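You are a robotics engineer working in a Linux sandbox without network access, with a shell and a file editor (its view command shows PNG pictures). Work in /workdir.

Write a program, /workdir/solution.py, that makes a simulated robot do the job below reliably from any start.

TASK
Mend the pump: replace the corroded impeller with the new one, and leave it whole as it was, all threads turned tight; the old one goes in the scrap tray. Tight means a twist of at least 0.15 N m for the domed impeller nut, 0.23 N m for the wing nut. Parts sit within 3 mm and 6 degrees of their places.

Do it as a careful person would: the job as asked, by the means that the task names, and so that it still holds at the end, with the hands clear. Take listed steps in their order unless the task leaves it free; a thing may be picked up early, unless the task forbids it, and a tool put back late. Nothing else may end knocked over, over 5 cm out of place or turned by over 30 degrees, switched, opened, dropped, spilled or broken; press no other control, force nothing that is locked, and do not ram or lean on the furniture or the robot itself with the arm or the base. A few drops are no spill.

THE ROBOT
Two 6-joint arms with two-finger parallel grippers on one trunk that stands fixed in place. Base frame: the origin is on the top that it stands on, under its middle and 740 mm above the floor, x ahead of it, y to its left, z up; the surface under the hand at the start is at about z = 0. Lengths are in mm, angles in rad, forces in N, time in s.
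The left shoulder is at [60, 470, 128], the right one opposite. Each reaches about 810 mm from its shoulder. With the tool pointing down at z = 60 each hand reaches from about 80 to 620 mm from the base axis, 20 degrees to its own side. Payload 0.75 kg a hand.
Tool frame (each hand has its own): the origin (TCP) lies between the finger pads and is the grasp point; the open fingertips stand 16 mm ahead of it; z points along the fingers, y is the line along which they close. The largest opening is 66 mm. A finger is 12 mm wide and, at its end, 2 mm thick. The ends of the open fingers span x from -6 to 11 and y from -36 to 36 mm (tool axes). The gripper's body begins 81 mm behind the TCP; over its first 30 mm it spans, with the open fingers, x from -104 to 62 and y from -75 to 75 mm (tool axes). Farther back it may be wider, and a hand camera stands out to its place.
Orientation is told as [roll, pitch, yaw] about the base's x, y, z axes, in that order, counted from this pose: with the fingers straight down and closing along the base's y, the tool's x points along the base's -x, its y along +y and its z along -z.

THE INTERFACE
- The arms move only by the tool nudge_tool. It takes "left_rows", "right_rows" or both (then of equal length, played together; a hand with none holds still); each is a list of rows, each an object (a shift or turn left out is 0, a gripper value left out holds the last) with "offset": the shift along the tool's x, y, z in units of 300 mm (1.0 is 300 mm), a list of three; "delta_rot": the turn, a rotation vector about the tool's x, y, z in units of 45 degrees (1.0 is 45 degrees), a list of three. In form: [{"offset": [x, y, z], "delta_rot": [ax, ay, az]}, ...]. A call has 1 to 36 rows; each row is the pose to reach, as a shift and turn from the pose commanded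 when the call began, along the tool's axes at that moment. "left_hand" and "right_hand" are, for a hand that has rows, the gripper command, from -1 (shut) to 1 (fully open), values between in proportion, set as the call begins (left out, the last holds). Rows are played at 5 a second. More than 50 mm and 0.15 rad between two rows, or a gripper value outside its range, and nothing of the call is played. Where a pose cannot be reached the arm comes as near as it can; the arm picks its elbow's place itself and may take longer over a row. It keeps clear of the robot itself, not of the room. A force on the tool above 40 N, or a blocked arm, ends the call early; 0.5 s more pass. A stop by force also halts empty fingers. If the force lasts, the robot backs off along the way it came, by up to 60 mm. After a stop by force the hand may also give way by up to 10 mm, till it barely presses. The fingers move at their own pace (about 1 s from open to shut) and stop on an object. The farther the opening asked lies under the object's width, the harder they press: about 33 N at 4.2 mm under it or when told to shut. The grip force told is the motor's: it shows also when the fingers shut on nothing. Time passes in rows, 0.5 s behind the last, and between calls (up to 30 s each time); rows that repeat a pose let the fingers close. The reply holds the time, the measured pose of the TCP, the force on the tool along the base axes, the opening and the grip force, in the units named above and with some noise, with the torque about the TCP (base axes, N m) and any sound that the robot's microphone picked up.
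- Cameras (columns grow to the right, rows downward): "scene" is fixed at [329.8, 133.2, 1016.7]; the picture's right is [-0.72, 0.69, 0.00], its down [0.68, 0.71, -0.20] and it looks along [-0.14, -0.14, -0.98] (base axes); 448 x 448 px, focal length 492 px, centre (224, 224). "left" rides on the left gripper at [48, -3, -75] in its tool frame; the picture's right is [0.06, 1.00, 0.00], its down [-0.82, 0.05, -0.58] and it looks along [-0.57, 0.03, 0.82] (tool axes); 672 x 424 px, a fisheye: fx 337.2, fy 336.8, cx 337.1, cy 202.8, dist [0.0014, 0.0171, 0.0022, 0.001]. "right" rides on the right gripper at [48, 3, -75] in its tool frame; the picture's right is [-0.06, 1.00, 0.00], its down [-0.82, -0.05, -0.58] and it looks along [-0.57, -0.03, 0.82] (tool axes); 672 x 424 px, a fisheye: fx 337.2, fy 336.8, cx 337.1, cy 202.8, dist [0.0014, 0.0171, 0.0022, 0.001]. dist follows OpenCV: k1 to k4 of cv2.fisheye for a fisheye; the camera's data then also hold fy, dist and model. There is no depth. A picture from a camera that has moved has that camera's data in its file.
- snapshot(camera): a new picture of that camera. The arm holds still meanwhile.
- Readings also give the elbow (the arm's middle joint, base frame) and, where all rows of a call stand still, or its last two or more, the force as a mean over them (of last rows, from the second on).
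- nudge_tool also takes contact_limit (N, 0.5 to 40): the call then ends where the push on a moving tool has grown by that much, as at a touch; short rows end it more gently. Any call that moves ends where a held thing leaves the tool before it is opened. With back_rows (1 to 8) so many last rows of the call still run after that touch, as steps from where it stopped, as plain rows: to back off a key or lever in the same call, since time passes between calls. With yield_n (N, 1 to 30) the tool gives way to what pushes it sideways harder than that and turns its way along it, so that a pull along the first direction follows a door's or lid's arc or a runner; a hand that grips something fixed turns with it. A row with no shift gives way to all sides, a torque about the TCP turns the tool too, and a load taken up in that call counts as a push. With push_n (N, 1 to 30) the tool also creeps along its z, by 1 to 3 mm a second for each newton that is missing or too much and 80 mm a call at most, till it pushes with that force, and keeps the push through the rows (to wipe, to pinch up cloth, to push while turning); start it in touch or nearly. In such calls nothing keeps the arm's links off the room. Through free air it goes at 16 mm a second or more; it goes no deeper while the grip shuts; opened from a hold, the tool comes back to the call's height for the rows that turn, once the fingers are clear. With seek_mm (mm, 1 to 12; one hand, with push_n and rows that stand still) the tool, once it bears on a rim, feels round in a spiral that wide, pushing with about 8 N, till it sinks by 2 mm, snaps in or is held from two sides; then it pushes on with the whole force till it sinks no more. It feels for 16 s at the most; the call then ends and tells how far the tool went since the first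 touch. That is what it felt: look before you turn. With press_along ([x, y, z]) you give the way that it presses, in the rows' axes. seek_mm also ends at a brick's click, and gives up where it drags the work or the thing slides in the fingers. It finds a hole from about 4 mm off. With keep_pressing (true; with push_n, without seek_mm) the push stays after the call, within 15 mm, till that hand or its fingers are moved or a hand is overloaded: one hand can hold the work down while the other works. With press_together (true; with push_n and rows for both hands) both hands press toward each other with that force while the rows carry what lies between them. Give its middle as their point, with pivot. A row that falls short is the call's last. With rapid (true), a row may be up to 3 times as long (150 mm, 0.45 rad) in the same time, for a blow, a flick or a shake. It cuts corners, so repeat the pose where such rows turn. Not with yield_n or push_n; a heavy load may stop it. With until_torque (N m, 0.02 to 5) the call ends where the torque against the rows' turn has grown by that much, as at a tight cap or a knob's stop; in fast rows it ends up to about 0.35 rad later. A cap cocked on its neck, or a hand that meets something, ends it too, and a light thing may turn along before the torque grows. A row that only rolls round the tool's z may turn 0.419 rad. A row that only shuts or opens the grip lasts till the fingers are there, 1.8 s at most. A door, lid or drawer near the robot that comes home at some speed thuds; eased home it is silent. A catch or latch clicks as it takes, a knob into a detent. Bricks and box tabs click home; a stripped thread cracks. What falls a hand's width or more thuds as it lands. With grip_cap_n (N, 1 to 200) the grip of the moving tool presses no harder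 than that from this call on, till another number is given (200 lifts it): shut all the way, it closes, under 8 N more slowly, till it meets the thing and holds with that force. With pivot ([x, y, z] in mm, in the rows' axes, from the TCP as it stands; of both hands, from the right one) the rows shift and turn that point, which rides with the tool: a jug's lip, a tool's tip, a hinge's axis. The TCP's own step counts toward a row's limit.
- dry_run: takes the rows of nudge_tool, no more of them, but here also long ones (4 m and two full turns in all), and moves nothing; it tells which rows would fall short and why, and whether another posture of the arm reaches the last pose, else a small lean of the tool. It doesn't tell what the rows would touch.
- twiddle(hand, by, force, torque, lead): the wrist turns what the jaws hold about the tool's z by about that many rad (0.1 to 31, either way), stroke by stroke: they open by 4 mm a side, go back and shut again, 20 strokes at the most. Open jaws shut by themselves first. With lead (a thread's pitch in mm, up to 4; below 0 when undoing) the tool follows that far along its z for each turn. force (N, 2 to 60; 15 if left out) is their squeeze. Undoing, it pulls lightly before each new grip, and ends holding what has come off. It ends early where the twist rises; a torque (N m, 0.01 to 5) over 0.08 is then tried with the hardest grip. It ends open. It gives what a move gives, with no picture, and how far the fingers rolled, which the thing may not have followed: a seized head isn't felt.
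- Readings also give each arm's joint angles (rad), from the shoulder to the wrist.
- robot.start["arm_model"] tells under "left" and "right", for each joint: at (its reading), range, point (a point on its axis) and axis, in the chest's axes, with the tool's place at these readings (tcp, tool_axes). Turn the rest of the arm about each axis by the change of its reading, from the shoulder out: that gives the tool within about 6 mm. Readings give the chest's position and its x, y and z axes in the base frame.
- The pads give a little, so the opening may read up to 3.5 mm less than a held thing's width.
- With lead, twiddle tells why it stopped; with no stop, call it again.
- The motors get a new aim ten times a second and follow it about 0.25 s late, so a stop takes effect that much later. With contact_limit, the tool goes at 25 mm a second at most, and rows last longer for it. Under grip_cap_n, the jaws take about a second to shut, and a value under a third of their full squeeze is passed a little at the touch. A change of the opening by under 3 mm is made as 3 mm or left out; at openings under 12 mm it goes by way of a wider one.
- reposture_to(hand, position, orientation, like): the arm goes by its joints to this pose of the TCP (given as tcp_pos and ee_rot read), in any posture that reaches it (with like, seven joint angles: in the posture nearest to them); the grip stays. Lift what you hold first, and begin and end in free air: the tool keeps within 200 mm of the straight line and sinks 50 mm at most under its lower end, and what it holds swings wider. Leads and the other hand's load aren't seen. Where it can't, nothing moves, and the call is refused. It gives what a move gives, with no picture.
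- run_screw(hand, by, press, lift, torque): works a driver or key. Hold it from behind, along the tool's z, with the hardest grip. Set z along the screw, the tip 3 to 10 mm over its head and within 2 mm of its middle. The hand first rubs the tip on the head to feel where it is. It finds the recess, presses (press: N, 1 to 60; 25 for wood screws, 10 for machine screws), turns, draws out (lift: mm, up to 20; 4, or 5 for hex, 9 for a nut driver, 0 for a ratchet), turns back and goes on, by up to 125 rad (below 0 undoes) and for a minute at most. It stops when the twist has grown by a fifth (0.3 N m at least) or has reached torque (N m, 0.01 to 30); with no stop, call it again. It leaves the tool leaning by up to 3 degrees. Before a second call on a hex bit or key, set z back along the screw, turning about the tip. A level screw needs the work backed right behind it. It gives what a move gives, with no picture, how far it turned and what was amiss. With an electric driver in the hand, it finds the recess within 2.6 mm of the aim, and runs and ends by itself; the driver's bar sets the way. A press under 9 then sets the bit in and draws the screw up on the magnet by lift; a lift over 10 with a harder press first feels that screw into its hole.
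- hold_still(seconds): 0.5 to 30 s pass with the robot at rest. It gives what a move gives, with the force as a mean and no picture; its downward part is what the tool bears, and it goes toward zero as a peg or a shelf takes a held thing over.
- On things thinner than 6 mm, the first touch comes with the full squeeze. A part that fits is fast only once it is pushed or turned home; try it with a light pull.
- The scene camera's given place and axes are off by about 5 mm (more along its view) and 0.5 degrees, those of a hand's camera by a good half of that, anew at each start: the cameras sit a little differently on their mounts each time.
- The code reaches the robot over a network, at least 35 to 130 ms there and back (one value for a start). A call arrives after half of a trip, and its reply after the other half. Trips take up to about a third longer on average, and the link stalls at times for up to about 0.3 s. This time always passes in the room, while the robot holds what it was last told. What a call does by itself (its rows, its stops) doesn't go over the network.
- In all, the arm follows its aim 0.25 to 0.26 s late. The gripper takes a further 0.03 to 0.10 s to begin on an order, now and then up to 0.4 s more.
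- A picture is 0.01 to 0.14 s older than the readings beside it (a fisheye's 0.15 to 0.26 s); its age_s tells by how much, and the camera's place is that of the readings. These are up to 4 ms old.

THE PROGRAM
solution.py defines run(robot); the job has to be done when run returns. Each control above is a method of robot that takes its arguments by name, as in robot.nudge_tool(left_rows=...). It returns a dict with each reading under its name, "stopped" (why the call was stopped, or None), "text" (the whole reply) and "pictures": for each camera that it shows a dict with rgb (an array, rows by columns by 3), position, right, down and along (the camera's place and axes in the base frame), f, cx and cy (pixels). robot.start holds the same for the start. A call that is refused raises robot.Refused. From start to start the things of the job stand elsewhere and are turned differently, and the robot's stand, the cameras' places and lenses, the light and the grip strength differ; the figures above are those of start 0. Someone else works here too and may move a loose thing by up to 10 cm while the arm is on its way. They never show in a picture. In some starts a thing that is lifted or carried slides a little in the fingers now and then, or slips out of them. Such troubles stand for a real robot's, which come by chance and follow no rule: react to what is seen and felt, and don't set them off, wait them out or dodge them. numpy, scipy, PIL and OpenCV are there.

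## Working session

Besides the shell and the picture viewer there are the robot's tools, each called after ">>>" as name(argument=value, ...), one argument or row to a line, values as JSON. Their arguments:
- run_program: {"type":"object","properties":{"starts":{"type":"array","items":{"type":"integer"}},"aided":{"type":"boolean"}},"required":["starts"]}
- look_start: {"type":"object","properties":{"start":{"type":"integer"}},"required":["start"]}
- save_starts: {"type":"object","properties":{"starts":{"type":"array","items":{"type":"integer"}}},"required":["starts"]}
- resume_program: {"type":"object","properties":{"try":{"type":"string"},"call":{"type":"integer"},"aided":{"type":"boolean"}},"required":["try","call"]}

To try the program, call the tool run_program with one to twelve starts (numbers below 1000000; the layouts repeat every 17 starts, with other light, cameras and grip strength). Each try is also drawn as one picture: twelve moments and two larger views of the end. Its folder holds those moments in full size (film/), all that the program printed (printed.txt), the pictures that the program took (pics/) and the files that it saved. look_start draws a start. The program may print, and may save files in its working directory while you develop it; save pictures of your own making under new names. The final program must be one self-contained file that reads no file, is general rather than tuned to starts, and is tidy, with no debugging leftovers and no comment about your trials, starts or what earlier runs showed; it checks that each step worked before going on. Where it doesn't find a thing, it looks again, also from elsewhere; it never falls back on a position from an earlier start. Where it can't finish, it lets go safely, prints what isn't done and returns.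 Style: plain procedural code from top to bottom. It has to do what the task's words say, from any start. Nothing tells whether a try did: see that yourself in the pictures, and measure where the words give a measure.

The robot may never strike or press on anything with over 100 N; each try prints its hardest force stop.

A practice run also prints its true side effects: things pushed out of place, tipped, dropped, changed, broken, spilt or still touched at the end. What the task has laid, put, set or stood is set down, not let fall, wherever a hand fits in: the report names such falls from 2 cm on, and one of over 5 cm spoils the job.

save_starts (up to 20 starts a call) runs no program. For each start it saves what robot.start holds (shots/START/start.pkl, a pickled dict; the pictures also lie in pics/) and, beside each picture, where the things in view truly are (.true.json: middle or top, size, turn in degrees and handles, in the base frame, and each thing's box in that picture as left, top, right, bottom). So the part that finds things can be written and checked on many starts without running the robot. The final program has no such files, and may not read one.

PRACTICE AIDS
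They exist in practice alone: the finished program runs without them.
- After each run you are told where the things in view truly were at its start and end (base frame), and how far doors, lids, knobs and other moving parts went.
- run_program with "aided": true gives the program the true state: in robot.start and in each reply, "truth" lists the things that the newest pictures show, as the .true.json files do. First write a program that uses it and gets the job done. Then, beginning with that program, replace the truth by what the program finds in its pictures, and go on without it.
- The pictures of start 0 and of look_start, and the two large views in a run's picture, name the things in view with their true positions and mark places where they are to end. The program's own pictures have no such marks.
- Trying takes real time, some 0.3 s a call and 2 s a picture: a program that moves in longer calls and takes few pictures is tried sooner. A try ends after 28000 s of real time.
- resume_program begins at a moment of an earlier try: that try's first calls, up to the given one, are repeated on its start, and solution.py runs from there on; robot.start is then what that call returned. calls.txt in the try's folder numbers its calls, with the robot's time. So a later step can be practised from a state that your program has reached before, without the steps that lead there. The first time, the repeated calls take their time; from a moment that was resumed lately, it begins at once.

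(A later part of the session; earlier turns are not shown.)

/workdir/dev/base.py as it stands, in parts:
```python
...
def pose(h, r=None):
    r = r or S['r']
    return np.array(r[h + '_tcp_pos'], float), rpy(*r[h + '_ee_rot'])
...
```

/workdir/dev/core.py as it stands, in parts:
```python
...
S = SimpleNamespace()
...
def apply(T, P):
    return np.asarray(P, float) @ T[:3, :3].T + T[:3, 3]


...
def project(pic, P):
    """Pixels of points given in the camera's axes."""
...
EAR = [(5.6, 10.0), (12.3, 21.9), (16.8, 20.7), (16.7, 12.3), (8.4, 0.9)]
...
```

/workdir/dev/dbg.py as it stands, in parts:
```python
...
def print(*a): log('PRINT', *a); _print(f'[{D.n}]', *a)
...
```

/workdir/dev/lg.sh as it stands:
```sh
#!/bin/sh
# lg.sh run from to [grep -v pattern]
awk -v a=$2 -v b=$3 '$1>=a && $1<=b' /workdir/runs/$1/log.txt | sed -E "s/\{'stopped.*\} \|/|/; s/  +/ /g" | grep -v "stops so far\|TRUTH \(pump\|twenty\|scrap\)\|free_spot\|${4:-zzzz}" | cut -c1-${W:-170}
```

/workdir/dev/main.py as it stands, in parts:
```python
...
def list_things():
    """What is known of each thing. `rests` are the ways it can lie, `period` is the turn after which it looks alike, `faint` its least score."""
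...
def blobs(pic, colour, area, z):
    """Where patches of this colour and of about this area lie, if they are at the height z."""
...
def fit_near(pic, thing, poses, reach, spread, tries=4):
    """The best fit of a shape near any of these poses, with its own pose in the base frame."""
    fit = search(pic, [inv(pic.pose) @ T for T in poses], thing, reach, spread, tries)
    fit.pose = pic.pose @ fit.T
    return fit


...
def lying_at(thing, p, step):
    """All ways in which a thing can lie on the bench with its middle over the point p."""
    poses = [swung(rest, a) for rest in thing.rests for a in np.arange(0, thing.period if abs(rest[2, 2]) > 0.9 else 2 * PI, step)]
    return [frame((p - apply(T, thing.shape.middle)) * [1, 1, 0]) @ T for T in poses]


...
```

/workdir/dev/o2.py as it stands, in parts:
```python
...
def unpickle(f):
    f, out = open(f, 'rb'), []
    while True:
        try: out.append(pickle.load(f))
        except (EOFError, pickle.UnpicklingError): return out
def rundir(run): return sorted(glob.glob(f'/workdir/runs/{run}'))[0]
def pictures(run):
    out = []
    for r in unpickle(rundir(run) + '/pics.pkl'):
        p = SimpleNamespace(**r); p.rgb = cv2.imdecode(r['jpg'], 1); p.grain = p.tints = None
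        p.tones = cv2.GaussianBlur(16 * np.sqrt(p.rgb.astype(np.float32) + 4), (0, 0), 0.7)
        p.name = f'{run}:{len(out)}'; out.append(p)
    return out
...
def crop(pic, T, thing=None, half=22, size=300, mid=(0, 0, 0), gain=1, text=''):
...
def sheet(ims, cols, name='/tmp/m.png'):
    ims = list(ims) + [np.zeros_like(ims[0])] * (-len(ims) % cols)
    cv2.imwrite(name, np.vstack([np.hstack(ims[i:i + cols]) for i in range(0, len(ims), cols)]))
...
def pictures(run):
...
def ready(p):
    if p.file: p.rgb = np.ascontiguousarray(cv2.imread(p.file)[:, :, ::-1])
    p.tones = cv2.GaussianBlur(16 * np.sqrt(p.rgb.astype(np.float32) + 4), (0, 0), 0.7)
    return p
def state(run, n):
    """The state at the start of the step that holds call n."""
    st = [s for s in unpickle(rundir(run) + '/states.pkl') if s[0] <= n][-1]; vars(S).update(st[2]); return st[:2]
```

```bash
cd /workdir/dev; ./lg.sh 026_start0 258 300 | head -120; grep "====" ../runs/026_start0/log.txt ../runs/026_start6/log.txt
```

```text
 258 529.5 TRUTH domed impeller nut (140.0, -70.0, 148.0, 141.0, 1)
 258 531.0 - comes_away right => True | r [136.8 -67.8 158.7] yaw 166.0 lean 1.3 q6 -1.55 F [0.5, 0.6, -1.3] T [0.0, -0.03, -0.02] w 18.9 g 32.9
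 259 531.0 TRUTH domed impeller nut (141.0, -69.0, 158.0, 141.0, 1)
 260 532.9 fit DOMED_NUT pic260 score 0.68 n 74 [136.3 -68.2 148.6] yaw 140.7 lean 1.0 off [ 0. 0. -0.5 -0. -0.5 -0. ]
 260 532.9 fit DOMED_NUT pic260 score 0.68 n 75 [136.2 -68.1 148.4] yaw 140.8 lean 0.6 off 
 260 532.9 - best_target domed nut [12] => [ 170. -270. 0.] yaw 150.0 lean 0.0 
 260 532.9 > put_aside domed nut [right]
 260 532.9 - best_target domed nut [12] => [ 170. -270. 0.] yaw 150.0 lean 0.0 
 260 532.9 > hover domed nut [ 170. -270. 0.] yaw 150.0 lean 0.0 60
 261 532.9 TRUTH domed impeller nut (172.0, -269.0, 72.0, 150.0, 1)
 261 536.9 - travel right [ 170. -270. 80.3] yaw 175.2 lean 0.5 => | r [ 168.9 -267.5 83.2] yaw 175.2 lean 0.7 q6 -2.01 F [1.0, -0.2, 0.2] T [-0.02, 0.02, -0.04] w 18.9 g
 262 536.9 TRUTH shaft seal (140.0, -70.0, 103.0, 90.0, 0)
 262 536.9 fit DOMED_NUT pic262 score 0.59 n 75 [ 168.3 -267.9 62.8] yaw 149.9 lean 0.8 off [ 0. -0. -0. 0.1 -0.5 -0. ]
 262 536.9 fit DOMED_NUT pic262 score 0.59 n 75 [ 168.2 -267.9 62.6] yaw 149.9 lean 0.9 off 
 262 536.9 > set_down domed nut [ 170. -270. 0.] yaw 150.0 lean 0.0
 262 536.9 > hover domed nut [ 170. -270. 0.] yaw 150.0 lean 0.0 14
 263 536.9 TRUTH domed impeller nut (175.0, -272.0, 22.0, 150.0, 0)
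 263 539.2 - travel right [ 169.9 -270. 34.3] yaw 175.2 lean 1.0 => | r [ 171.2 -270.3 33.1] yaw 174.8 lean 0.8 q6 -2.00 F [0.7, -0.5, 0.7] T [-0.01, -0.03, 0.04] w 18.9 
 264 539.2 fit DOMED_NUT pic264 score 0.59 n 75 [ 170.9 -271.1 13.4] yaw 149.5 lean 0.1 off [-0.1 -0. 0.4 0.1 -0.1 0. ]
 264 539.2 fit DOMED_NUT pic264 score 0.59 n 75 [ 171. -271.1 13.7] yaw 149.5 lean 0.2 off 
 265 539.2 TRUTH domed impeller nut (175.0, -273.0, 12.0, 150.0, 0)
 266 541.1 TRUTH domed impeller nut (175.0, -272.0, 10.0, 150.0, 0)
 267 544.0 - press right 4.50 => None | r [ 171.4 -270. 19.5] yaw 175.3 lean 1.3 q6 -1.99 F [-3.5, -4.5, 20.7] T [-0.11, 0.13, -0.01] w 18.9 g 33.2
 267 544.0 > release domed nut
 271 548.4 fit DOMED_NUT pic271 score 0.64 n 117 [ 171.8 -270.9 0.9] yaw 150.1 lean 0.3 off [-0.3 0.8 1.3 0.3 -0.1 -0. ]
 271 548.4 - see_on_bench pic271 domed nut => True 
 271 548.4 ======== step 5 scrap corroded impeller cpu 23
 271 548.4 - plan corroded impeller [12] [left, right] => [left, ns] 
 271 548.4 > take corroded impeller left ns
 272 557.5 - travel right [ 309.9 -399.5 320. ] yaw -0.0 lean 0.0 => | r [ 308.5 -400.1 317.9] yaw 0.5 lean 1.6 q6 0.22 F [-1.3, -0.3, -0.9] T [-0.03, 0.06, -0.03] w 34.8
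 273 562.0 - travel left [135.9 -67. 171.7] yaw -74.9 lean 20.6 42 => | l [122. -70.5 171.4] yaw -75.4 lean 20.7 q6 0.16 F [-0.1, 1.1, 0.5] T [-0.03, 0.01, -0.02] w 42.0 
 274 562.0 fit pump pic274 score 0.66 n 253 [135.4 -69.8 4. ] yaw 90.0 lean 0.1 off 
 275 563.9 - travel left [136.4 -67.8 153.7] yaw -75.0 lean 20.6 42 => | l [141. -67.9 151.3] yaw -74.7 lean 20.4 q6 0.13 F [0.7, -3.1, 0.2] T [0.02, -0.01, 0.05] w 42.0 
 276 563.9 fit pump pic276 score 0.69 n 234 [136.7 -69.1 0.1] yaw 90.0 lean 0.3 off [ 0. 0.2 0.1 -0. -0.3 -0. ]
 281 570.1 - trim left [136.4 -67.9 137.7] yaw -75.0 lean 20.6 1.00 => None | miss [ 0.3 -0.9 1.1 -0.1 -0.5 -0.3]
 282 571.8 - shut_on left 22.30 => None l [136.2 -67.4 136.8] yaw -74.8 lean 20.5 q6 0.14 F [-0.5, -0.1, 0.1] T [-0.08, 0.01, 0.04] w 22.4 g 33.2
 283 571.8 fit IMPELLER pic283 score 0.47 n 197 [136.4 -68. 107.7] yaw 89.3 lean 1.0 off [ 1.7 0.7 0.5 -0.4 -0.7 -0.8]
 283 571.8 fit IMPELLER pic283 score 0.48 n 197 [136.3 -67.7 107.8] yaw 88.8 lean 1.7 off 
 284 571.8 TRUTH corroded impeller (139.0, -69.0, 148.0, 90.0, 1)
 284 575.4 - best_target corroded impeller [12] => [192.5 167.2 4. ] yaw 30.0 lean 0.0 
 284 575.4 > hover corroded impeller [192.5 167.2 4. ] yaw 30.0 lean 0.0 110
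 285 575.4 TRUTH shaft seal (141.0, -71.0, 103.0, 91.0, 0)
 285 575.4 TRUTH corroded impeller (81.0, 10.0, 18.0, 129.0, 17)
 285 575.4 !! stopped in row 5 (left hand): the held thing left the tool; the commanded pose is now the measured one ['stopped in row 5 (left hand): the held thing left t
 285 577.4 PRINT Mishap: the corroded impeller slipped out of the fingers.
 285 577.4 > back_off
 285 577.4 > hunt corroded impeller
 286 581.5 - travel left [310.1 399.5 320. ] yaw -0.0 lean 0.0 => | l [307.8 400. 319.2] yaw -0.2 lean 1.1 q6 0.24 F [-1.5, -0.2, -2.3] T [-0.02, -0.03, -0.03] w 0.0 g 18
 287 585.4 - travel right [134.8 19.9 225. ] yaw -56.1 lean 0.0 66 => | r [129.1 21.8 223.7] yaw -55.6 lean 1.6 q6 2.37 F [-0.5, -4.5, -1.4] T [0.07, 0.02, 0.0] w 65.8 g 
 288 585.4 fit IMPELLER pic288 score 0.37 n 247 [76.7 11.5 -1. ] yaw 51.1 lean 0.1 off 
 288 585.4 fit IMPELLER pic288 score 0.28 n 305 [132.4 -24.3 -4.4] yaw 23.9 lean 0.1 off 
 288 585.4 fit IMPELLER pic288 score 0.23 n 281 [460.9 164.6 -6.7] yaw 18.1 lean 0.1 off 
 288 585.4 - find corroded impeller [pic288] => True 
 288 585.4 > inspect corroded impeller
 289 590.2 - travel right [ 309.9 -399.5 320. ] yaw -0.0 lean 0.0 => | r [ 307.2 -399.7 317.1] yaw -0.1 lean 1.6 q6 0.23 F [-2.4, 0.5, -0.7] T [-0.03, 0.02, -0.01] w 65.8
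 290 595.0 - travel left [76.7 11.5 79. ] yaw -0.0 lean 0.0 42 => | l [70.8 8.7 77.7] yaw -0.7 lean 1.1 q6 1.53 F [-0.3, -0.5, 1.7] T [0.04, 0.04, -0.01] w 42.2 g 0.1
 291 595.0 fit IMPELLER pic291 score 0.35 n 301 [78.3 8.4 -0.3] yaw 12.2 lean 0.4 off 
 291 595.0 - see_on_bench pic291 corroded impeller => True 
 291 595.0 - plan corroded impeller [12] [left, right] => None 
 291 595.0 - plan corroded impeller [12] [right] => None 
 291 595.0 - plan corroded impeller [12] [left] => None 
 291 595.0 PRINT Stopped: no hand can get at the corroded impeller. Not done: put the corroded impeller in the scrap tray; fit the new impeller; screw the domed nut on; p
 291 595.0 ======== step 6 clear_away cpu 27
 291 595.0 > back_off
 294 604.9 - travel left [310.1 399.5 320. ] yaw -0.0 lean 0.0 => | l [308. 402.7 321.4] yaw -0.2 lean 1.2 q6 0.23 F [-1.5, -0.4, -2.1] T [-0.02, -0.02, 0.05] w 54.2 g 0.
 295 605.9 - travel right [ 309.9 -399.5 320. ] yaw -0.0 lean 0.0 => | r [ 310.8 -400.5 320.7] yaw -0.2 lean 0.3 q6 0.24 F [-0.9, -0.7, -1.7] T [0.04, -0.03, 0.04] w 65.8
../runs/026_start0/log.txt:   0    0.0  ======== step 0 survey cpu 1
../runs/026_start0/log.txt:  23   67.0  ======== step 1 lay_aside wing nut cpu 11
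../runs/026_start0/log.txt: 104  224.2  ======== step 2 lay_aside wing nut cpu 14
../runs/026_start0/log.txt: 170  364.8  ======== step 3 lay_aside casing cpu 17
../runs/026_start0/log.txt: 192  399.2  ======== step 4 lay_aside domed nut cpu 20
../runs/026_start0/log.txt: 271  548.4  ======== step 5 scrap corroded impeller cpu 23
../runs/026_start0/log.txt: 291  595.0  ======== step 6 clear_away cpu 27
../runs/026_start6/log.txt:   0    0.0  ======== step 0 survey cpu 1
../runs/026_start6/log.txt:  23   65.4  ======== step 1 lay_aside wing nut cpu 10
../runs/026_start6/log.txt: 101  216.9  ======== step 2 lay_aside wing nut cpu 14
../runs/026_start6/log.txt: 172  363.8  ======== step 3 lay_aside casing cpu 17
../runs/026_start6/log.txt: 196  402.4  ======== step 4 lay_aside domed nut cpu 19
../runs/026_start6/log.txt: 299  584.5  ======== step 5 scrap corroded impeller cpu 22
../runs/026_start6/log.txt: 319  617.7  ======== step 6 push_on new impeller cpu 26
../runs/026_start6/log.txt: 349  666.4  ======== step 7 screw_on domed nut cpu 30
../runs/026_start6/log.txt: 594 1099.4  ======== step 8 push_on casing cpu 38
../runs/026_start6/log.txt: 627 1147.0  ======== step 9 screw_on wing nut cpu 42
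../runs/026_start6/log.txt: 707 1287.7  ======== step 10 screw_on wing nut cpu 46
../runs/026_start6/log.txt: 799 1453.2  ======== step 11 clear_away cpu 50
```

View /workdir/runs/026_start0/film.png

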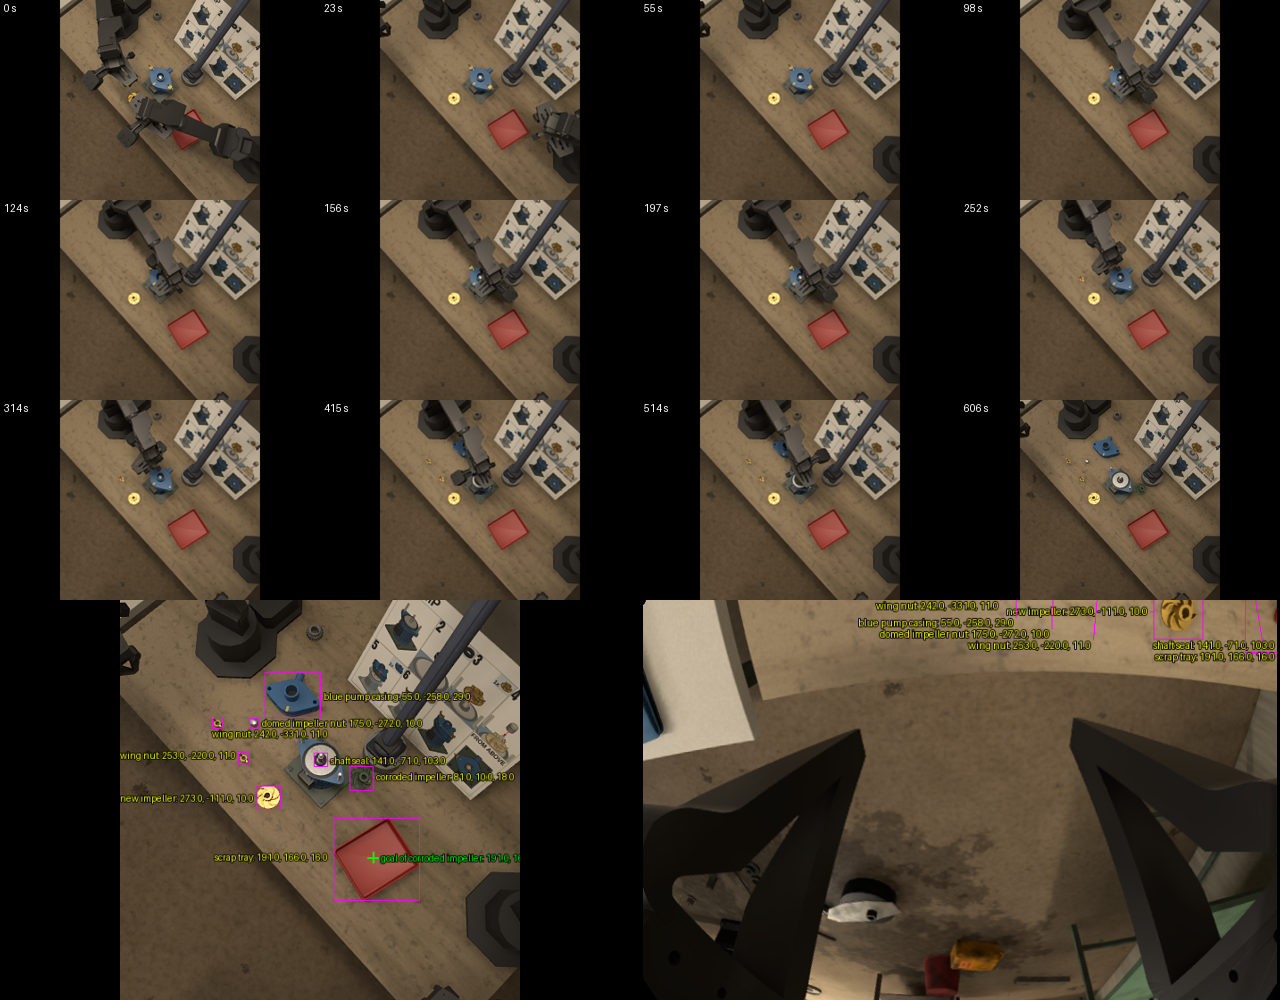

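```bash
cd /workdir/dev; python - <<'EOF'
from o2 import *
for run in ('025_start0', '026_start0'):
    R = unpickle(rundir(run) + '/replies.pkl')
    for i, (n, name, a, r) in enumerate(R):
        if r.get('stopped'):
            for n, name, a, r in R[i - 4:i + 1]:
                h = 'left' if 'left_rows' in a or a.get('camera') == 'left' else 'right'
                print(run, n, name, len(a.get(h + '_rows', [])), r.get('t'), r.get(h + '_tcp_pos'), r.get(h + '_width'), r.get('stopped'), r.get('sound'))
            print([(t['name'], t.get('centre'), t.get('tilt')) for t in r['truth'] if 'nut' in t['name'] or 'imp' in t['name']])
            print({k: v for k, v in r.items() if k != 'truth'})
EOF
./lg.sh 026_start6 349 470 "fit \|TRUTH\|shut_on" | cut -c1-150 | head -90
```

```text
025_start0 131 snapshot 0 None None None None None
025_start0 132 nudge_tool 6 295.4 [175.3, -267.1, 54.5] 15.7 None None
025_start0 133 nudge_tool 16 299.5 [191.9, -264.0, 85.6] 15.7 None None
025_start0 134 snapshot 0 None None None None None
025_start0 135 nudge_tool 6 301.2 [191.7, -264.7, 49.9] 0.0 stopped in row 3 (right hand): the held thing left the tool; the commanded pose is now the measured one None
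[('new impeller', [273.0, -111.0, 10.0], 0), ('domed impeller nut', [140.0, -70.0, 136.0], 0), ('wing nut', [140.0, -128.0, 138.0], 0), ('wing nut', [193.0, -269.0, 11.0], 0)]
{'stopped': 'stopped in row 3 (right hand): the held thing left the tool; the commanded pose is now the measured one', 't': 301.2, 'left_tcp_pos': [312.4, 401.8, 319.3], 'left_ee_rot': [-0.021, 0.008, 0.009], 'left_wrist_force': [-0.1, -0.3, -0.7], 'left_torque': [0.01, 0.0, 0.0], 'left_width': 66.0, 'left_gripper_force': 0.1, 'left_joint angles': [0.248, -0.279, 0.0, 1.559, 0.023, 1.866, 0.262], 'left_elbow': [35.0, 476.0, 433.0], 'right_tcp_pos': [191.7, -264.7, 49.9], 'right_ee_rot': [0.009, -0.019, 1.085], 'right_wrist_force': [-0.7, 1.2, 0.6], 'right_torque': [-0.05, 0.04, 0.0], 'right_width': 0.0, 'right_gripper_force': 19.9, 'right_joint angles': [0.991, -0.185, 0.0, 2.417, 0.012, 0.892, -0.103], 'right_elbow': [62.0, -467.0, 434.1], "right joints allow a turn about the tool's z of": [3.142, -2.967], 'chest position': [-0.1, 0.0, 127.9], 'chest axes': [[1.0, 0.0, 0.0], [0.0, 1.0, 0.0], [0.0, 0.0, 1.0]], 'stopped in row 3 (right hand)': 'the held thing left the tool; the commanded pose is now the measured one'}
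025_start0 265 nudge_tool 2 539.4 [253.2, -206.1, 20.6] 40.8 None None
025_start0 266 nudge_tool 5 541.1 [253.4, -205.6, 20.8] 15.6 None None
025_start0 267 snapshot 0 None None None None None
025_start0 268 nudge_tool 6 543.4 [253.5, -205.3, 56.3] 15.6 None None
025_start0 269 nudge_tool 15 545.1 [252.8, -207.3, 182.8] 0.0 stopped in row 5 (right hand): the held thing left the tool; the commanded pose is now the measured one None
[('new impeller', [273.0, -111.0, 10.0], 0), ('domed impeller nut', [140.0, -70.0, 136.0], 0), ('wing nut', [243.0, -198.0, 8.0], 90), ('wing nut', [195.0, -269.0, 11.0], 0)]
{'stopped': 'stopped in row 5 (right hand): the held thing left the tool; the commanded pose is now the measured one', 't': 545.1, 'left_tcp_pos': [312.4, 401.8, 319.3], 'left_ee_rot': [-0.021, 0.008, 0.009], 'left_wrist_force': [-0.2, 0.6, -0.2], 'left_torque': [0.03, 0.01, 0.01], 'left_width': 66.0, 'left_gripper_force': 0.1, 'left_joint angles': [0.248, -0.279, 0.0, 1.559, 0.023, 1.866, 0.262], 'left_elbow': [35.0, 476.0, 433.0], 'right_tcp_pos': [252.8, -207.3, 182.8], 'right_ee_rot': [0.007, -0.019, 0.669], 'right_wrist_force': [0.7, 0.3, -1.0], 'right_torque': [0.0, -0.02, 0.0], 'right_width': 0.0, 'right_gripper_force': 20.0, 'right_joint angles': [0.937, -0.11, 0.0, 1.85, 0.002, 1.381, 0.267], 'right_elbow': [75.1, -449.0, 433.1], "right joints allow a turn about the tool's z of": [2.793, -3.316], 'chest position': [-0.1, 0.0, 127.9], 'chest axes': [[1.0, 0.0, 0.0], [0.0, 1.0, 0.0], [0.0, 0.0, 1.0]], 'stopped in row 5 (right hand)': 'the held thing left the tool; the commanded pose is now the measured one'}
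026_start0 281 nudge_tool 2 570.1 [132.9, -77.0, 142.4] 42.0 None None
026_start0 282 nudge_tool 5 571.8 [132.9, -77.4, 142.6] 22.4 None None
026_start0 283 snapshot 0 None None None None None
026_start0 284 nudge_tool 12 575.4 [132.6, -76.4, 173.2] 22.4 None None
026_start0 285 nudge_tool 17 577.4 [150.6, -14.4, 197.1] 0.0 stopped in row 5 (left hand): the held thing left the tool; the commanded pose is now the measured one None
[('new impeller', [273.0, -111.0, 10.0], 0), ('domed impeller nut', [175.0, -272.0, 10.0], 0), ('wing nut', [242.0, -331.0, 11.0], 0), ('wing nut', [253.0, -220.0, 11.0], 0), ('corroded impeller', [81.0, 10.0, 18.0], 17)]
{'stopped': 'stopped in row 5 (left hand): the held thing left the tool; the commanded pose is now the measured one', 't': 577.4, 'left_tcp_pos': [150.6, -14.4, 197.1], 'left_ee_rot': [0.017, -0.379, -1.619], 'left_wrist_force': [1.1, -3.0, 0.1], 'left_torque': [0.02, -0.02, 0.02], 'left_width': 0.0, 'left_gripper_force': 17.3, 'left_joint angles': [1.354, 0.213, 0.0, 1.443, 0.089, 1.115, -0.286], 'left_elbow': [86.0, 351.0, 408.9], 'right_tcp_pos': [313.0, -399.1, 319.5], 'right_ee_rot': [0.028, -0.007, 0.042], 'right_wrist_force': [-0.1, 0.4, 0.0], 'right_torque': [0.02, 0.04, 0.01], 'right_width': 34.8, 'right_gripper_force': 0.0, 'right_joint angles': [0.253, -0.284, 0.0, 1.564, 0.026, 1.852, 0.218], 'right_elbow': [33.9, -477.0, 432.9], "left joints allow a turn about the tool's z of": [2.618, -3.316], 'chest position': [-0.1, 0.0, 127.9], 'chest axes': [[1.0, 0.0, 0.0], [0.0, 1.0, 0.0], [0.0, 0.0, 1.0]], 'stopped in row 5 (left hand)': 'the held thing left the tool; the commanded pose is now the measured one'}
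 349 666.4 - back_on_pump pic349 new impeller => True 
 349 666.4 ======== step 7 screw_on domed nut cpu 30
 349 666.4 - plan domed nut [12] [left] => [left, ns] 
 349 666.4 > take domed nut left ns
 350 671.9 - travel right [ 310. -399.5 320. ] yaw -0.0 lean 0.0 => | r [ 309.7 -401.9 319.1] yaw -0.3 lean 1.5 q6 0.27 F [-0.3, -0.4, -1.3] T [0.02, 
 351 675.1 - travel left [198.9 270.1 75.4] yaw 15.1 lean 0.0 35 => | l [200.2 265. 77.8] yaw 14.5 lean 0.8 q6 1.32 F [0.7, -0.5, 1.5] T [0.01, 0.03, 
 352 675.1 - see_on_bench pic352 domed nut => True 
 353 676.9 - travel left [199.1 272.9 36.5] yaw 15.1 lean 0.0 35 => | l [199.3 273.1 36.4] yaw 15.1 lean 0.4 q6 1.29 F [-1.0, -0.5, 1.1] T [0.03, 0.0,
 354 676.9 - see_on_bench pic354 domed nut => True 
 359 682.5 - trim left [198.9 272.7 20.6] yaw 15.1 lean 0.0 1.00 => None | miss [-0.8 1. -0.5 0.2 0.5 -0.1]
 362 686.1 - best_target domed nut [12] => [167.1 69.4 127. ] yaw -30.0 lean 0.0 
 362 686.1 - sweep domed nut => 3.67 
 362 686.1 > line_up domed nut <lambda> 141.00
 363 690.0 - travel left [167.6 69.4 174.2] yaw 30.0 lean 0.0 => | l [163.4 67.8 171.2] yaw 29.8 lean 0.4 q6 1.92 F [0.1, -0.9, 0.8] T [-0.04, 0.02, -
 365 691.4 - travel left [167.6 69.3 165.3] yaw 30.0 lean 0.0 => | l [169.3 69.5 166.7] yaw 29.9 lean 0.2 q6 1.91 F [1.2, -2.1, 0.2] T [0.04, -0.01, 0
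 371 697.1 - trim left [167.4 69.3 162.5] yaw 30.0 lean 0.0 2.50 [ 0.3 0.3 21.5] => None | miss [-0.4 0.2 1.1 0.3 -0.2 -0.1]
 371 697.1 < line_up => None [ 0.2 0.4 12.9] yaw 75.6 lean 1.1
 373 700.3 - press left 5 => None | l [167.2 69.5 155.1] yaw 30.1 lean 0.5 q6 1.91 F [-1.2, 3.8, 13.5] T [0.22, 0.07, -0.02] w 18.7 g 32.3
 377 707.0 - comes_away left => False | l [166.4 69.3 154.3] yaw -148.8 lean 0.6 q6 -1.21 F [0.0, -0.8, 0.2] T [0.11, 0.14, 0.01] w 18.7 g 32.3
 377 707.0 > run_down domed nut 3.67 0.40 0.12
 380 714.1 - stroke domed nut 3.14 => 0.04 left 10.00pi l [166.6 69.4 153.9] yaw -150.0 lean 0.6 q6 -1.23 F [-0.1, -0.5, -0.3] T [0.22, 0.17, 0.04] w 
 383 721.2 - stroke domed nut 3.14 => 0.05 left 9.00pi l [166.6 69.2 153.1] yaw -150.8 lean 0.6 q6 -1.24 F [-1.9, -1.2, 1.6] T [0.1, 0.2, 0.05] w 18.7
 386 728.6 - stroke domed nut 3.14 => 0.06 left 8.00pi l [166.2 69. 152.5] yaw -150.4 lean 0.6 q6 -1.24 F [-0.8, 0.8, 0.7] T [0.18, 0.23, 0.06] w 18.7
 389 735.7 - stroke domed nut 3.14 => 0.04 left 7.00pi l [166.6 69.3 152.2] yaw -151.2 lean 0.7 q6 -1.25 F [-0.3, -1.3, 1.1] T [0.18, 0.12, 0.04] w 18
 392 742.9 - stroke domed nut 3.14 => 0.03 left 6.00pi l [166.6 69.2 151.4] yaw -150.6 lean 0.6 q6 -1.24 F [-1.9, -0.9, 1.2] T [0.2, 0.19, 0.03] w 18.
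 395 750.0 - stroke domed nut 3.14 => 0.03 left 5.00pi l [165.9 68.7 150.8] yaw -151.0 lean 0.7 q6 -1.25 F [-1.0, 0.1, 1.1] T [0.12, 0.16, 0.03] w 18.
 398 757.2 - stroke domed nut 3.14 => 0.04 left 4.00pi l [165.9 68.9 150. ] yaw -150.5 lean 0.7 q6 -1.24 F [-1.2, -2.6, 0.2] T [0.09, 0.15, 0.04] w 18
 401 764.6 - stroke domed nut 3.14 => 0.05 left 3.00pi l [166.1 68.8 149.5] yaw -150.5 lean 0.8 q6 -1.24 F [-0.5, 0.0, 0.2] T [0.13, 0.15, 0.05] w 18.
 404 771.7 - stroke domed nut 3.14 => -0.02 left 2.00pi l [166.4 69.1 148.9] yaw -150.8 lean 0.6 q6 -1.24 F [-0.6, -0.7, 0.5] T [0.14, 0.16, -0.02] w 
 407 778.9 - stroke domed nut 3.14 => 0.03 left 1.00pi l [166.3 69.2 148.3] yaw -150.7 lean 0.5 q6 -1.24 F [-0.9, 0.1, -0.5] T [0.11, 0.14, 0.03] w 18
 409 783.0 - trim left [167. 69.4 147.4] yaw 30.0 lean 0.0 1.00 => None | miss [-0.2 0.4 -0.6 0.1 -0.1 1.3]
 411 786.6 - stroke domed nut 2.64 => 0.04 left 0.16pi l [167. 69.1 147.7] yaw -121.8 lean 0.4 q6 -0.74 F [-1.0, 0.2, 0.3] T [0.15, 0.12, 0.04] w 18.7
 412 787.6 - stroke domed nut 0.40 0.40 => 0.04 left 0.03pi l [166.9 69.1 147.6] yaw -144.9 lean 0.4 q6 -1.14 F [-0.6, -0.4, -0.3] T [0.13, 0.11, 0.04
 413 788.3 - stroke domed nut 0.10 0.40 => 0.07 left -0.00pi l [166.9 69.1 147.6] yaw -150.4 lean 0.3 q6 -1.24 F [-0.6, 0.5, -0.2] T [0.1, 0.17, 0.07]
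 416 794.1 - stroke domed nut 0.40 0.40 => 0.26 left -0.13pi l [168.5 69.5 147.5] yaw 6.8 lean 0.1 q6 1.51 F [0.5, -1.1, 0.6] T [0.05, -0.01, 0.26] w 
 416 794.1 > tighten_dome domed nut 3.67 0.04
 421 800.4 - trim left [166.9 66.9 146.8] yaw -92.7 lean 0.0 1.00 => None | miss [-0.4 0.6 -0.8 0.8 -0.4 0.8]
 423 803.3 - stroke domed nut 0.50 0.15 => 0.24 left -0.29pi l [165.3 66.6 147.3] yaw -120.9 lean 1.0 q6 -0.72 F [-0.3, -0.3, 0.2] T [-0.02, 0.01, 0.2
 426 808.1 - stroke domed nut 0.50 0.15 => 0.31 left -0.45pi l [164.9 66.3 147.1] yaw -122.3 lean 1.1 q6 -0.75 F [-1.1, -0.5, 1.5] T [-0.01, 0.01, 0.3
 431 813.8 - trim left [166.9 66.9 146.8] yaw -92.7 lean 0.0 1.00 => None | miss [-0. -0.1 -0.2 0.3 -0. -0.1]
 433 816.9 - stroke domed nut 0.50 0.15 => 0.24 left -0.60pi l [165.9 67.4 147.4] yaw -120.3 lean 0.4 q6 -0.71 F [-0.3, -1.0, 1.8] T [0.07, 0.05, 0.24
 436 821.7 - stroke domed nut 0.50 0.15 => 0.26 left -0.76pi l [166.3 68.2 147.5] yaw -121.9 lean 0.3 q6 -0.74 F [-0.2, 1.9, 1.0] T [0.09, -0.05, 0.26
 439 824.9 - back_on_pump pic439 domed nut => True 
 439 824.9 PRINT Mishap: it does not sit on its seat.
 439 824.9 > back_off
 439 824.9 > unscrew domed nut
 440 829.0 - travel left [167. 69.4 194.1] yaw -40.7 lean 0.0 35 => | l [167. 69.9 193.6] yaw -40.7 lean 0.2 q6 0.68 F [-0.4, 0.1, -1.6] T [-0.02, -0.
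 441 829.0 - sweep domed nut None => 3.40 
 442 834.9 - travel left [167. 69.4 177.1] yaw -165.0 lean 0.0 => | l [167.4 68.7 178.5] yaw -165.1 lean 0.2 q6 -1.49 F [-0.3, -1.3, 0.8] T [0.01, 0.0
 448 841.1 - trim left [166.9 69.4 149.1] yaw -165.0 lean 0.0 1.00 => None | miss [-0.9 -0.4 -0.1 0.2 0.3 0. ]
 450 843.4 - trim left [164.5 68.8 149.1] yaw -165.0 lean 0.0 1.00 => None | miss [ 0.2 -0.4 -0.3 0.3 -0.5 -0.3]
 452 846.4 - stroke domed nut -0.50 0.15 => 0.09 left 3.79pi l [164.8 67.5 149.2] yaw -136.7 lean 0.8 q6 -0.99 F [0.6, -1.1, -0.2] T [-0.22, -0.06, -0
 455 851.1 - stroke domed nut -0.50 0.15 => 0.04 left 3.86pi l [165.5 67.8 150.1] yaw -135.2 lean 0.6 q6 -0.97 F [0.5, -2.4, -0.5] T [-0.06, -0.1, -0.
 459 855.8 - trim left [166.9 69.4 149.2] yaw -165.0 lean 0.0 1.00 => None | miss [ 0. -0.5 0.1 -0.3 0.1 -0.4]
 461 859.8 - stroke domed nut -3.14 => 0.06 left 4.86pi l [165.9 69. 149.4] yaw 14.8 lean 0.2 q6 1.65 F [-0.4, -2.5, 0.0] T [0.03, 0.17, -0.06] w 18.7
 464 867.1 - stroke domed nut -3.14 => 0.07 left 5.86pi l [166.4 69.2 150.3] yaw 15.6 lean 0.2 q6 1.67 F [1.7, -2.0, -0.3] T [-0.05, 0.03, -0.07] w 18
 467 874.4 - stroke domed nut -3.14 => 0.06 left 6.86pi l [166.7 69.2 151.1] yaw 15.7 lean 0.3 q6 1.67 F [0.3, -1.2, -0.8] T [-0.23, -0.02, -0.06] w 1
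 470 881.5 - stroke domed nut -3.14 => 0.03 left 7.86pi l [167.2 69.4 151.8] yaw 16.2 lean 0.2 q6 1.67 F [0.5, -0.4, 0.8] T [-0.06, -0.08, -0.03] w 18
```

```bash
cd /workdir/dev; python - <<'EOF'
from o2 import *
pics = pictures('026_start0')
ims = [ready(pics[n]).rgb[:, :, ::-1] for n in (288, 291, 271, 274)]
sheet(ims, 2)
EOF
```

```text
(no output)
```

View /tmp/m.png

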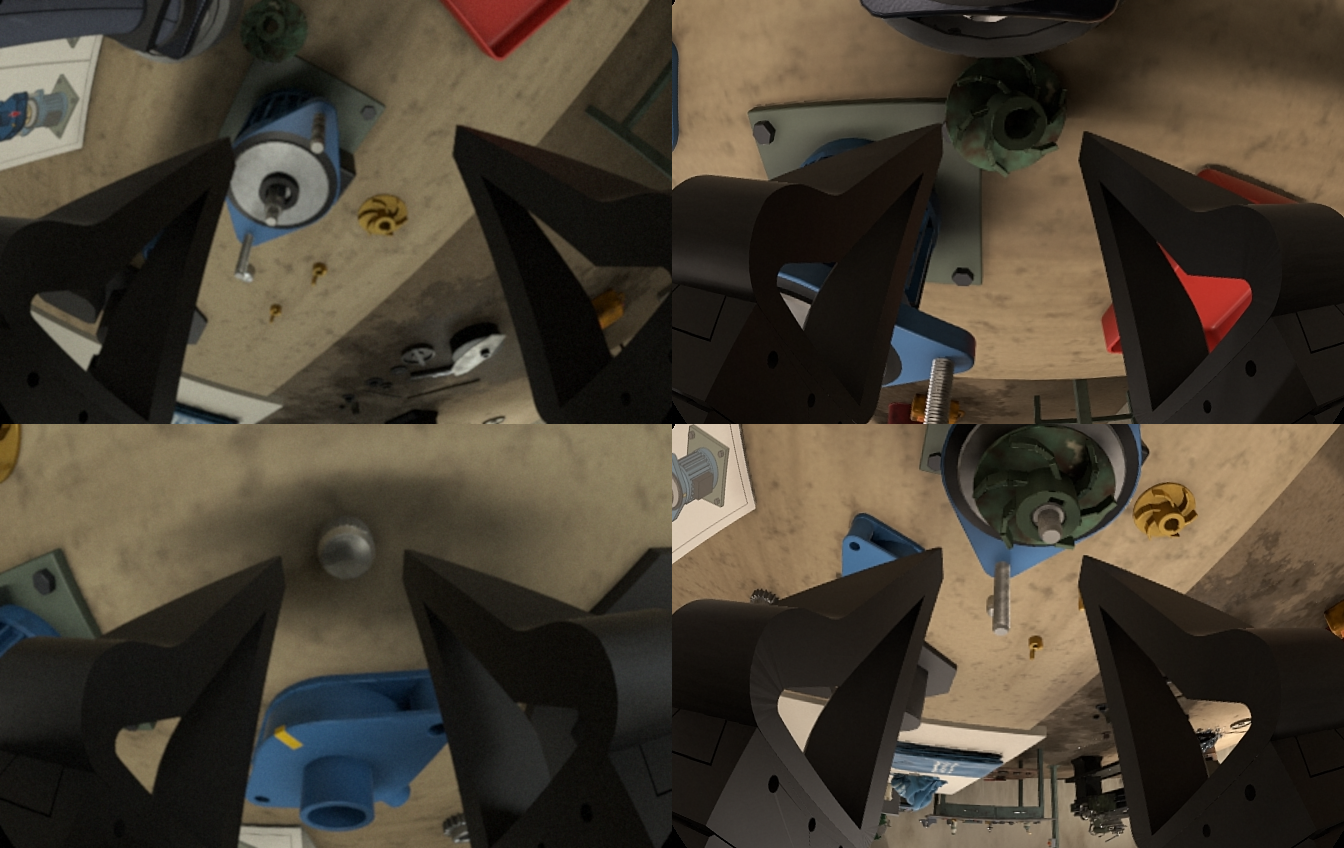

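```bash
cd /workdir/dev; ./lg.sh 025_start0 269 300 "fit " | head -30; python - <<'EOF'
from o2 import *
pics = pictures('025_start0'); print([n for n in pics if n > 268])
EOF
```

```text
 269 543.4 TRUTH wing nut (243.0, -198.0, 8.0, -139.0, 90)
 269 543.4 !! stopped in row 5 (right hand): the held thing left the tool; the commanded pose is now the measured one ['stopped in row 5 (right hand): the held thing left
 269 545.1 PRINT Mishap: the wing nut slipped out of the fingers.
 269 545.1 > back_off
 269 545.1 > hunt wing nut
 270 550.5 - travel right [ 246.4 -181.1 225. ] yaw -81.4 lean 0.0 66 => | r [ 246.7 -182.2 224.3] yaw -81.3 lean 0.2 q6 2.38 F [-0.5, -1.6, -0.7] T [0.01, 0.0, 0.05] w 6
 271 550.5 - find wing nut [pic271] => False 
 272 555.0 - travel right [ 221.2 -215.2 225. ] yaw 8.6 lean 0.0 66 => | r [ 221.5 -213.8 224. ] yaw 8.4 lean 0.3 q6 0.82 F [1.1, 1.5, 0.8] T [-0.03, -0.01, 0.0] w 66.0 g
 273 555.0 - find wing nut [pic273] => False 
 274 559.5 - travel right [ 255.4 -240.4 225. ] yaw 98.6 lean 0.0 66 => | r [ 253.9 -241. 226.3] yaw 98.7 lean 0.0 q6 -0.89 F [-0.2, 0.4, -1.1] T [0.05, -0.01, -0.01] w 6
 275 559.5 - find wing nut [pic275] => False 
 276 564.0 - travel right [ 280.6 -206.3 225. ] yaw -171.4 lean 0.0 66 => | r [ 280.7 -207.3 224.8] yaw -171.4 lean 0.2 q6 -2.46 F [-1.1, -1.6, -0.5] T [-0.04, 0.06, -0.0
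 277 564.0 - find wing nut [pic277] => False 
 278 566.5 - travel right [ 149.9 -235. 320. ] yaw -156.0 lean 0.0 66 => | r [ 149.9 -236.4 317.9] yaw -156.2 lean 0.2 q6 -2.39 F [0.8, -0.2, -2.3] T [0.07, 0.01, -0.02] 
 279 566.5 - find wing nut [pic279] => False 
 280 571.0 - travel right [ 149.9 -235. 320. ] yaw 114.0 lean 0.0 66 => | r [ 150. -234.5 321.4] yaw 114.1 lean 0.2 q6 -0.82 F [0.0, -1.0, -1.3] T [0.03, -0.02, 0.04] w 6
 281 571.0 - find wing nut [pic281] => False 
 282 575.4 - travel right [ 149.9 -235. 320. ] yaw 24.0 lean 0.0 66 => | r [ 150.1 -235.4 321.6] yaw 24.3 lean 0.2 q6 0.74 F [1.6, 1.2, 0.5] T [-0.02, 0.02, 0.06] w 66.0 
 283 575.4 - find wing nut [pic283] => False 
 284 580.0 - travel right [ 149.9 -235. 320. ] yaw -66.0 lean 0.0 66 => | r [ 150.4 -235.5 321.1] yaw -66.0 lean 0.2 q6 2.32 F [1.3, 0.8, 0.7] T [-0.05, -0.01, 0.03] w 66
 285 580.0 - find wing nut [pic285] => True 
 285 580.0 > inspect wing nut
 286 580.0 TRUTH wing nut (288.0, -231.0, 8.0, -124.0, 90)
 286 580.0 TRUTH wing nut (195.0, -269.0, 11.0, 59.0, 0)
 286 586.6 - travel right [ 244.4 -202. 67.5] yaw 60.0 lean 0.0 41 => | r [ 246.4 -199.8 67.9] yaw 59.9 lean 0.3 q6 -0.12 F [0.7, -0.4, 1.0] T [-0.02, 0.02, -0.05] w 41.0
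 287 586.6 - see_on_bench pic287 wing nut => False 
 288 591.1 - travel right [ 309.9 -399.5 320. ] yaw -0.0 lean 0.0 => | r [ 308.4 -400. 317.8] yaw 0.1 lean 0.7 q6 0.23 F [-1.6, 0.0, -1.6] T [-0.05, -0.02, 0.05] w 41.0 g
 289 594.4 - travel left [150.1 235. 320. ] yaw 66.0 lean 0.0 66 => | l [146.2 233.8 321.2] yaw 66.0 lean 1.5 q6 2.36 F [-0.8, 1.5, -2.0] T [0.01, 0.01, -0.06] w 66.0 g 0
 290 594.4 - find wing nut [pic290] => False 
 291 598.7 - travel left [150.1 235. 320. ] yaw -24.0 lean 0.0 66 => | l [151.4 235.1 320. ] yaw -24.1 lean 0.1 q6 0.75 F [0.6, 0.0, 0.5] T [0.01, -0.01, 0.01] w 66.0 g 0
[271, 273, 275, 277, 279, 281, 283, 285, 287, 290, 292, 294, 297, 299, 301, 303, 305, 307, 309, 311, 314, 316, 318, 320, 321, 324]
```

```bash
cd /workdir/dev; cat > s8.py <<'EOF'
from o2 import *
pics = pictures('025_start0'); state('025_start0', 271); old = S.things; list_things(); S.dice = np.random.default_rng(0)
nut = S.wings[0]; ims = []
for n, p0 in ((271, (240, -198, 9)), (273, (240, -198, 9)), (275, (240, -198, 9)), (277, (240, -198, 9)), (287, (284, -231, 9))):
    p = ready(pics[n]); P = blobs(p, 'brass', 330, 9); P = P[norm(P - p0, axis=1).argmin()]
    fit = fit_near(p, nut.shape, lying_at(nut, P, 0.22), 14, [8, 8, 4, 0.1, 0.1, 0.12], 12)
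    print(n, P, fit.score, fit.count, fit.pose[2], apply(fit.pose, [0, 0, 10]))
    ims += [crop(p, fit.T, None, 25, 300, (0, 0, 10)), crop(p, fit.T, nut.shape, 25, 300, (0, 0, 10))]
sheet(ims[::2] + ims[1::2], 5)
EOF
python s8.py
```

```text
Traceback (most recent call last):
  File "/workdir/dev/s8.py", line 5, in <module>
    p = ready(pics[n]); P = blobs(p, 'brass', 330, 9); P = P[norm(P - p0, axis=1).argmin()]
                            ~~~~~^^^^^^^^^^^^^^^^^^^^
  File "/workdir/dev/prog.py", line 775, in blobs
    mask = coloured(pic, colour)
  File "/workdir/dev/prog.py", line 767, in coloured
    red, yellow, light = cv2.split(tints(pic) - S.wood[pic.hand])
                                                ~~~~~~^^^^^^^^^^
KeyError: 'right'
```

View /tmp/m.png

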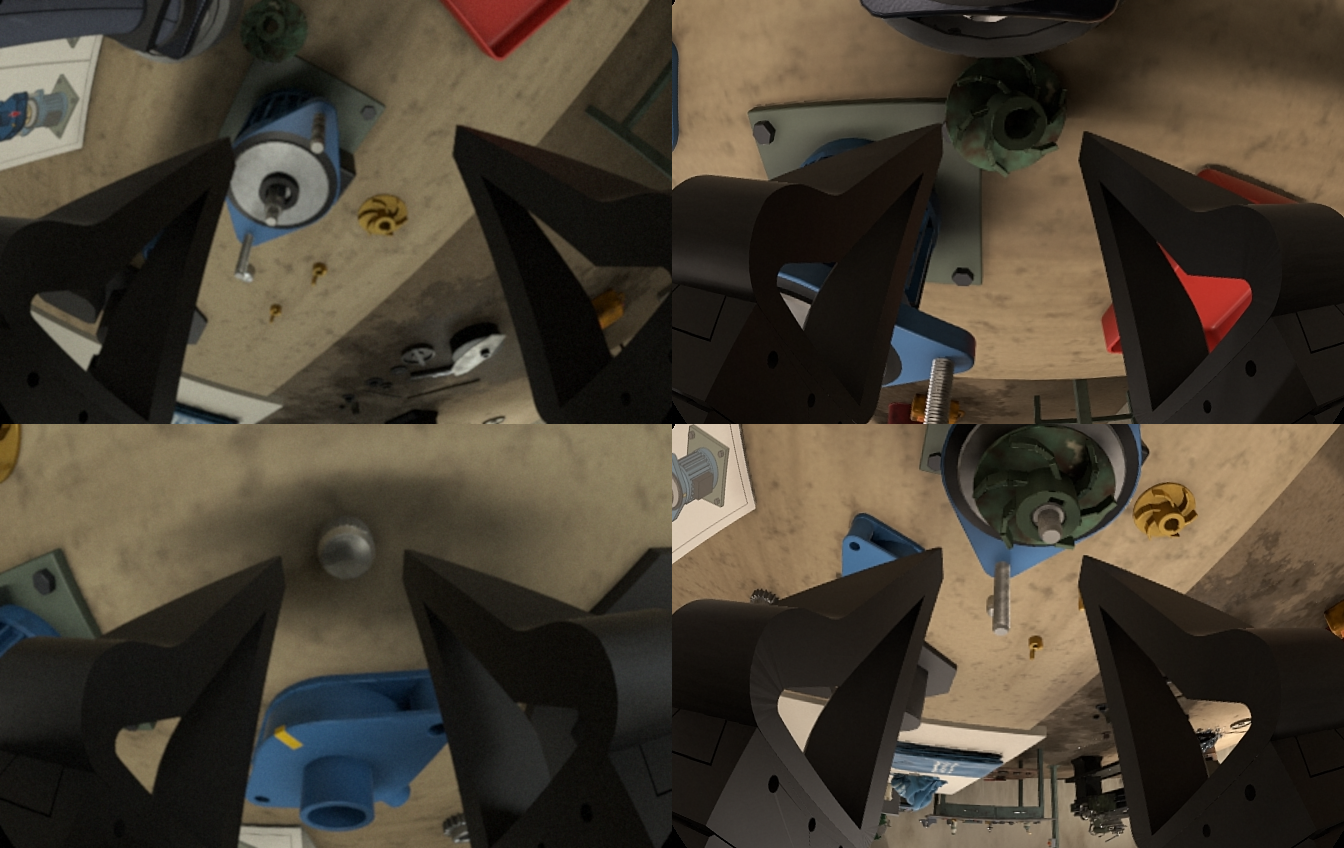

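```bash
cd /workdir/dev; sed -i 's/old = S.things; list_things();/w = S.wood; list_things(); S.wood = w;/' s8.py; python s8.py
```

```text
271 [ 241.89 -198.38    9.  ] 0.7953961762749562 172 [ 0.01  0.99 -0.13  0.17] [ 241.8  -200.86   -1.12]
273 [ 240.36 -199.03    9.  ] 0.8035056929472962 177 [-0.31  0.95 -0.07  5.49] [ 241.83 -198.39    4.8 ]
275 [ 241.31 -199.62    9.  ] 0.6857561243256713 185 [-0.08  1.   -0.03  4.  ] [ 241.09 -198.12    3.72]
277 [ 242.31 -198.61    9.  ] 0.5996834498475386 183 [ 0.01  1.   -0.06  2.49] [ 239.71 -199.22    1.93]
287 [ 285.66 -231.16    9.  ] 0.5780027037344145 173 [-0.09  1.   -0.    5.46] [ 287.27 -229.82    5.41]
```

View /tmp/m.png

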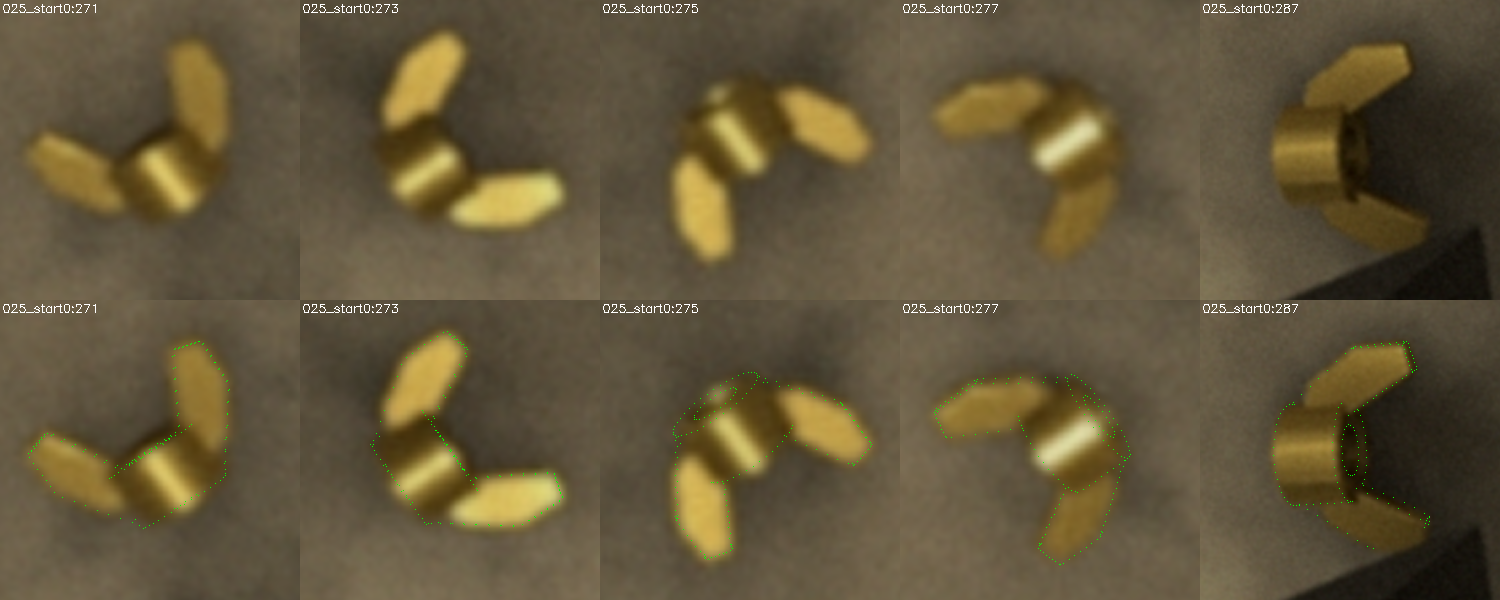

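```bash
cd /workdir/dev; cat > s8.py <<'EOF'
from o2 import *
pics = pictures('025_start0'); state('025_start0', 271); w = S.wood; list_things(); S.wood = w; S.dice = np.random.default_rng(0)
nut = S.wings[0]; ims = []
for n, p0 in ((271, (240, -198, 9)), (273, (240, -198, 9)), (287, (284, -231, 9))):
    p = ready(pics[n]); P = blobs(p, 'brass', 330, 9); P = P[norm(P - p0, axis=1).argmin()]
    fit = fit_near(p, nut.shape, lying_at(nut, P, 0.22), 14, [8, 8, 4, 0.1, 0.1, 0.12], 12)
    print(n, fit.score, fit.pose[2], apply(fit.pose, [0, 0, 10]))
    z, x = np.mgrid[26:-4:-0.075, -20:20:0.075]
    uv = project(p, apply(fit.T, np.c_[x.ravel(), np.full(x.size, 1.65), z.ravel()])).reshape(*x.shape, 2).astype(np.float32)
    im = cv2.remap(np.ascontiguousarray(p.rgb[:, :, ::-1]), uv[..., 0], uv[..., 1], cv2.INTER_CUBIC); im = np.clip(im * 1.5, 0, 255).astype(np.uint8)
    px = lambda a, b: (int((a + 20) / .075), int((26 - b) / .075))
    for a in range(-20, 21, 5):
        for b in range(0, 26, 5): cv2.drawMarker(im, px(a, b), (255, 255, 255), 0, 5)
    for s in (-1, 1): cv2.polylines(im, [np.array([px(s * a, b) for a, b in EAR])], False, (0, 255, 0))
    ims.append(im)
sheet(ims, 3)
EOF
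python s8.py
```

```text
271 0.7953961762749562 [ 0.01  0.99 -0.13  0.17] [ 241.8  -200.86   -1.12]
273 0.8035056929472962 [-0.31  0.95 -0.07  5.49] [ 241.83 -198.39    4.8 ]
287 0.5780027037344145 [-0.09  1.   -0.    5.46] [ 287.27 -229.82    5.41]
```

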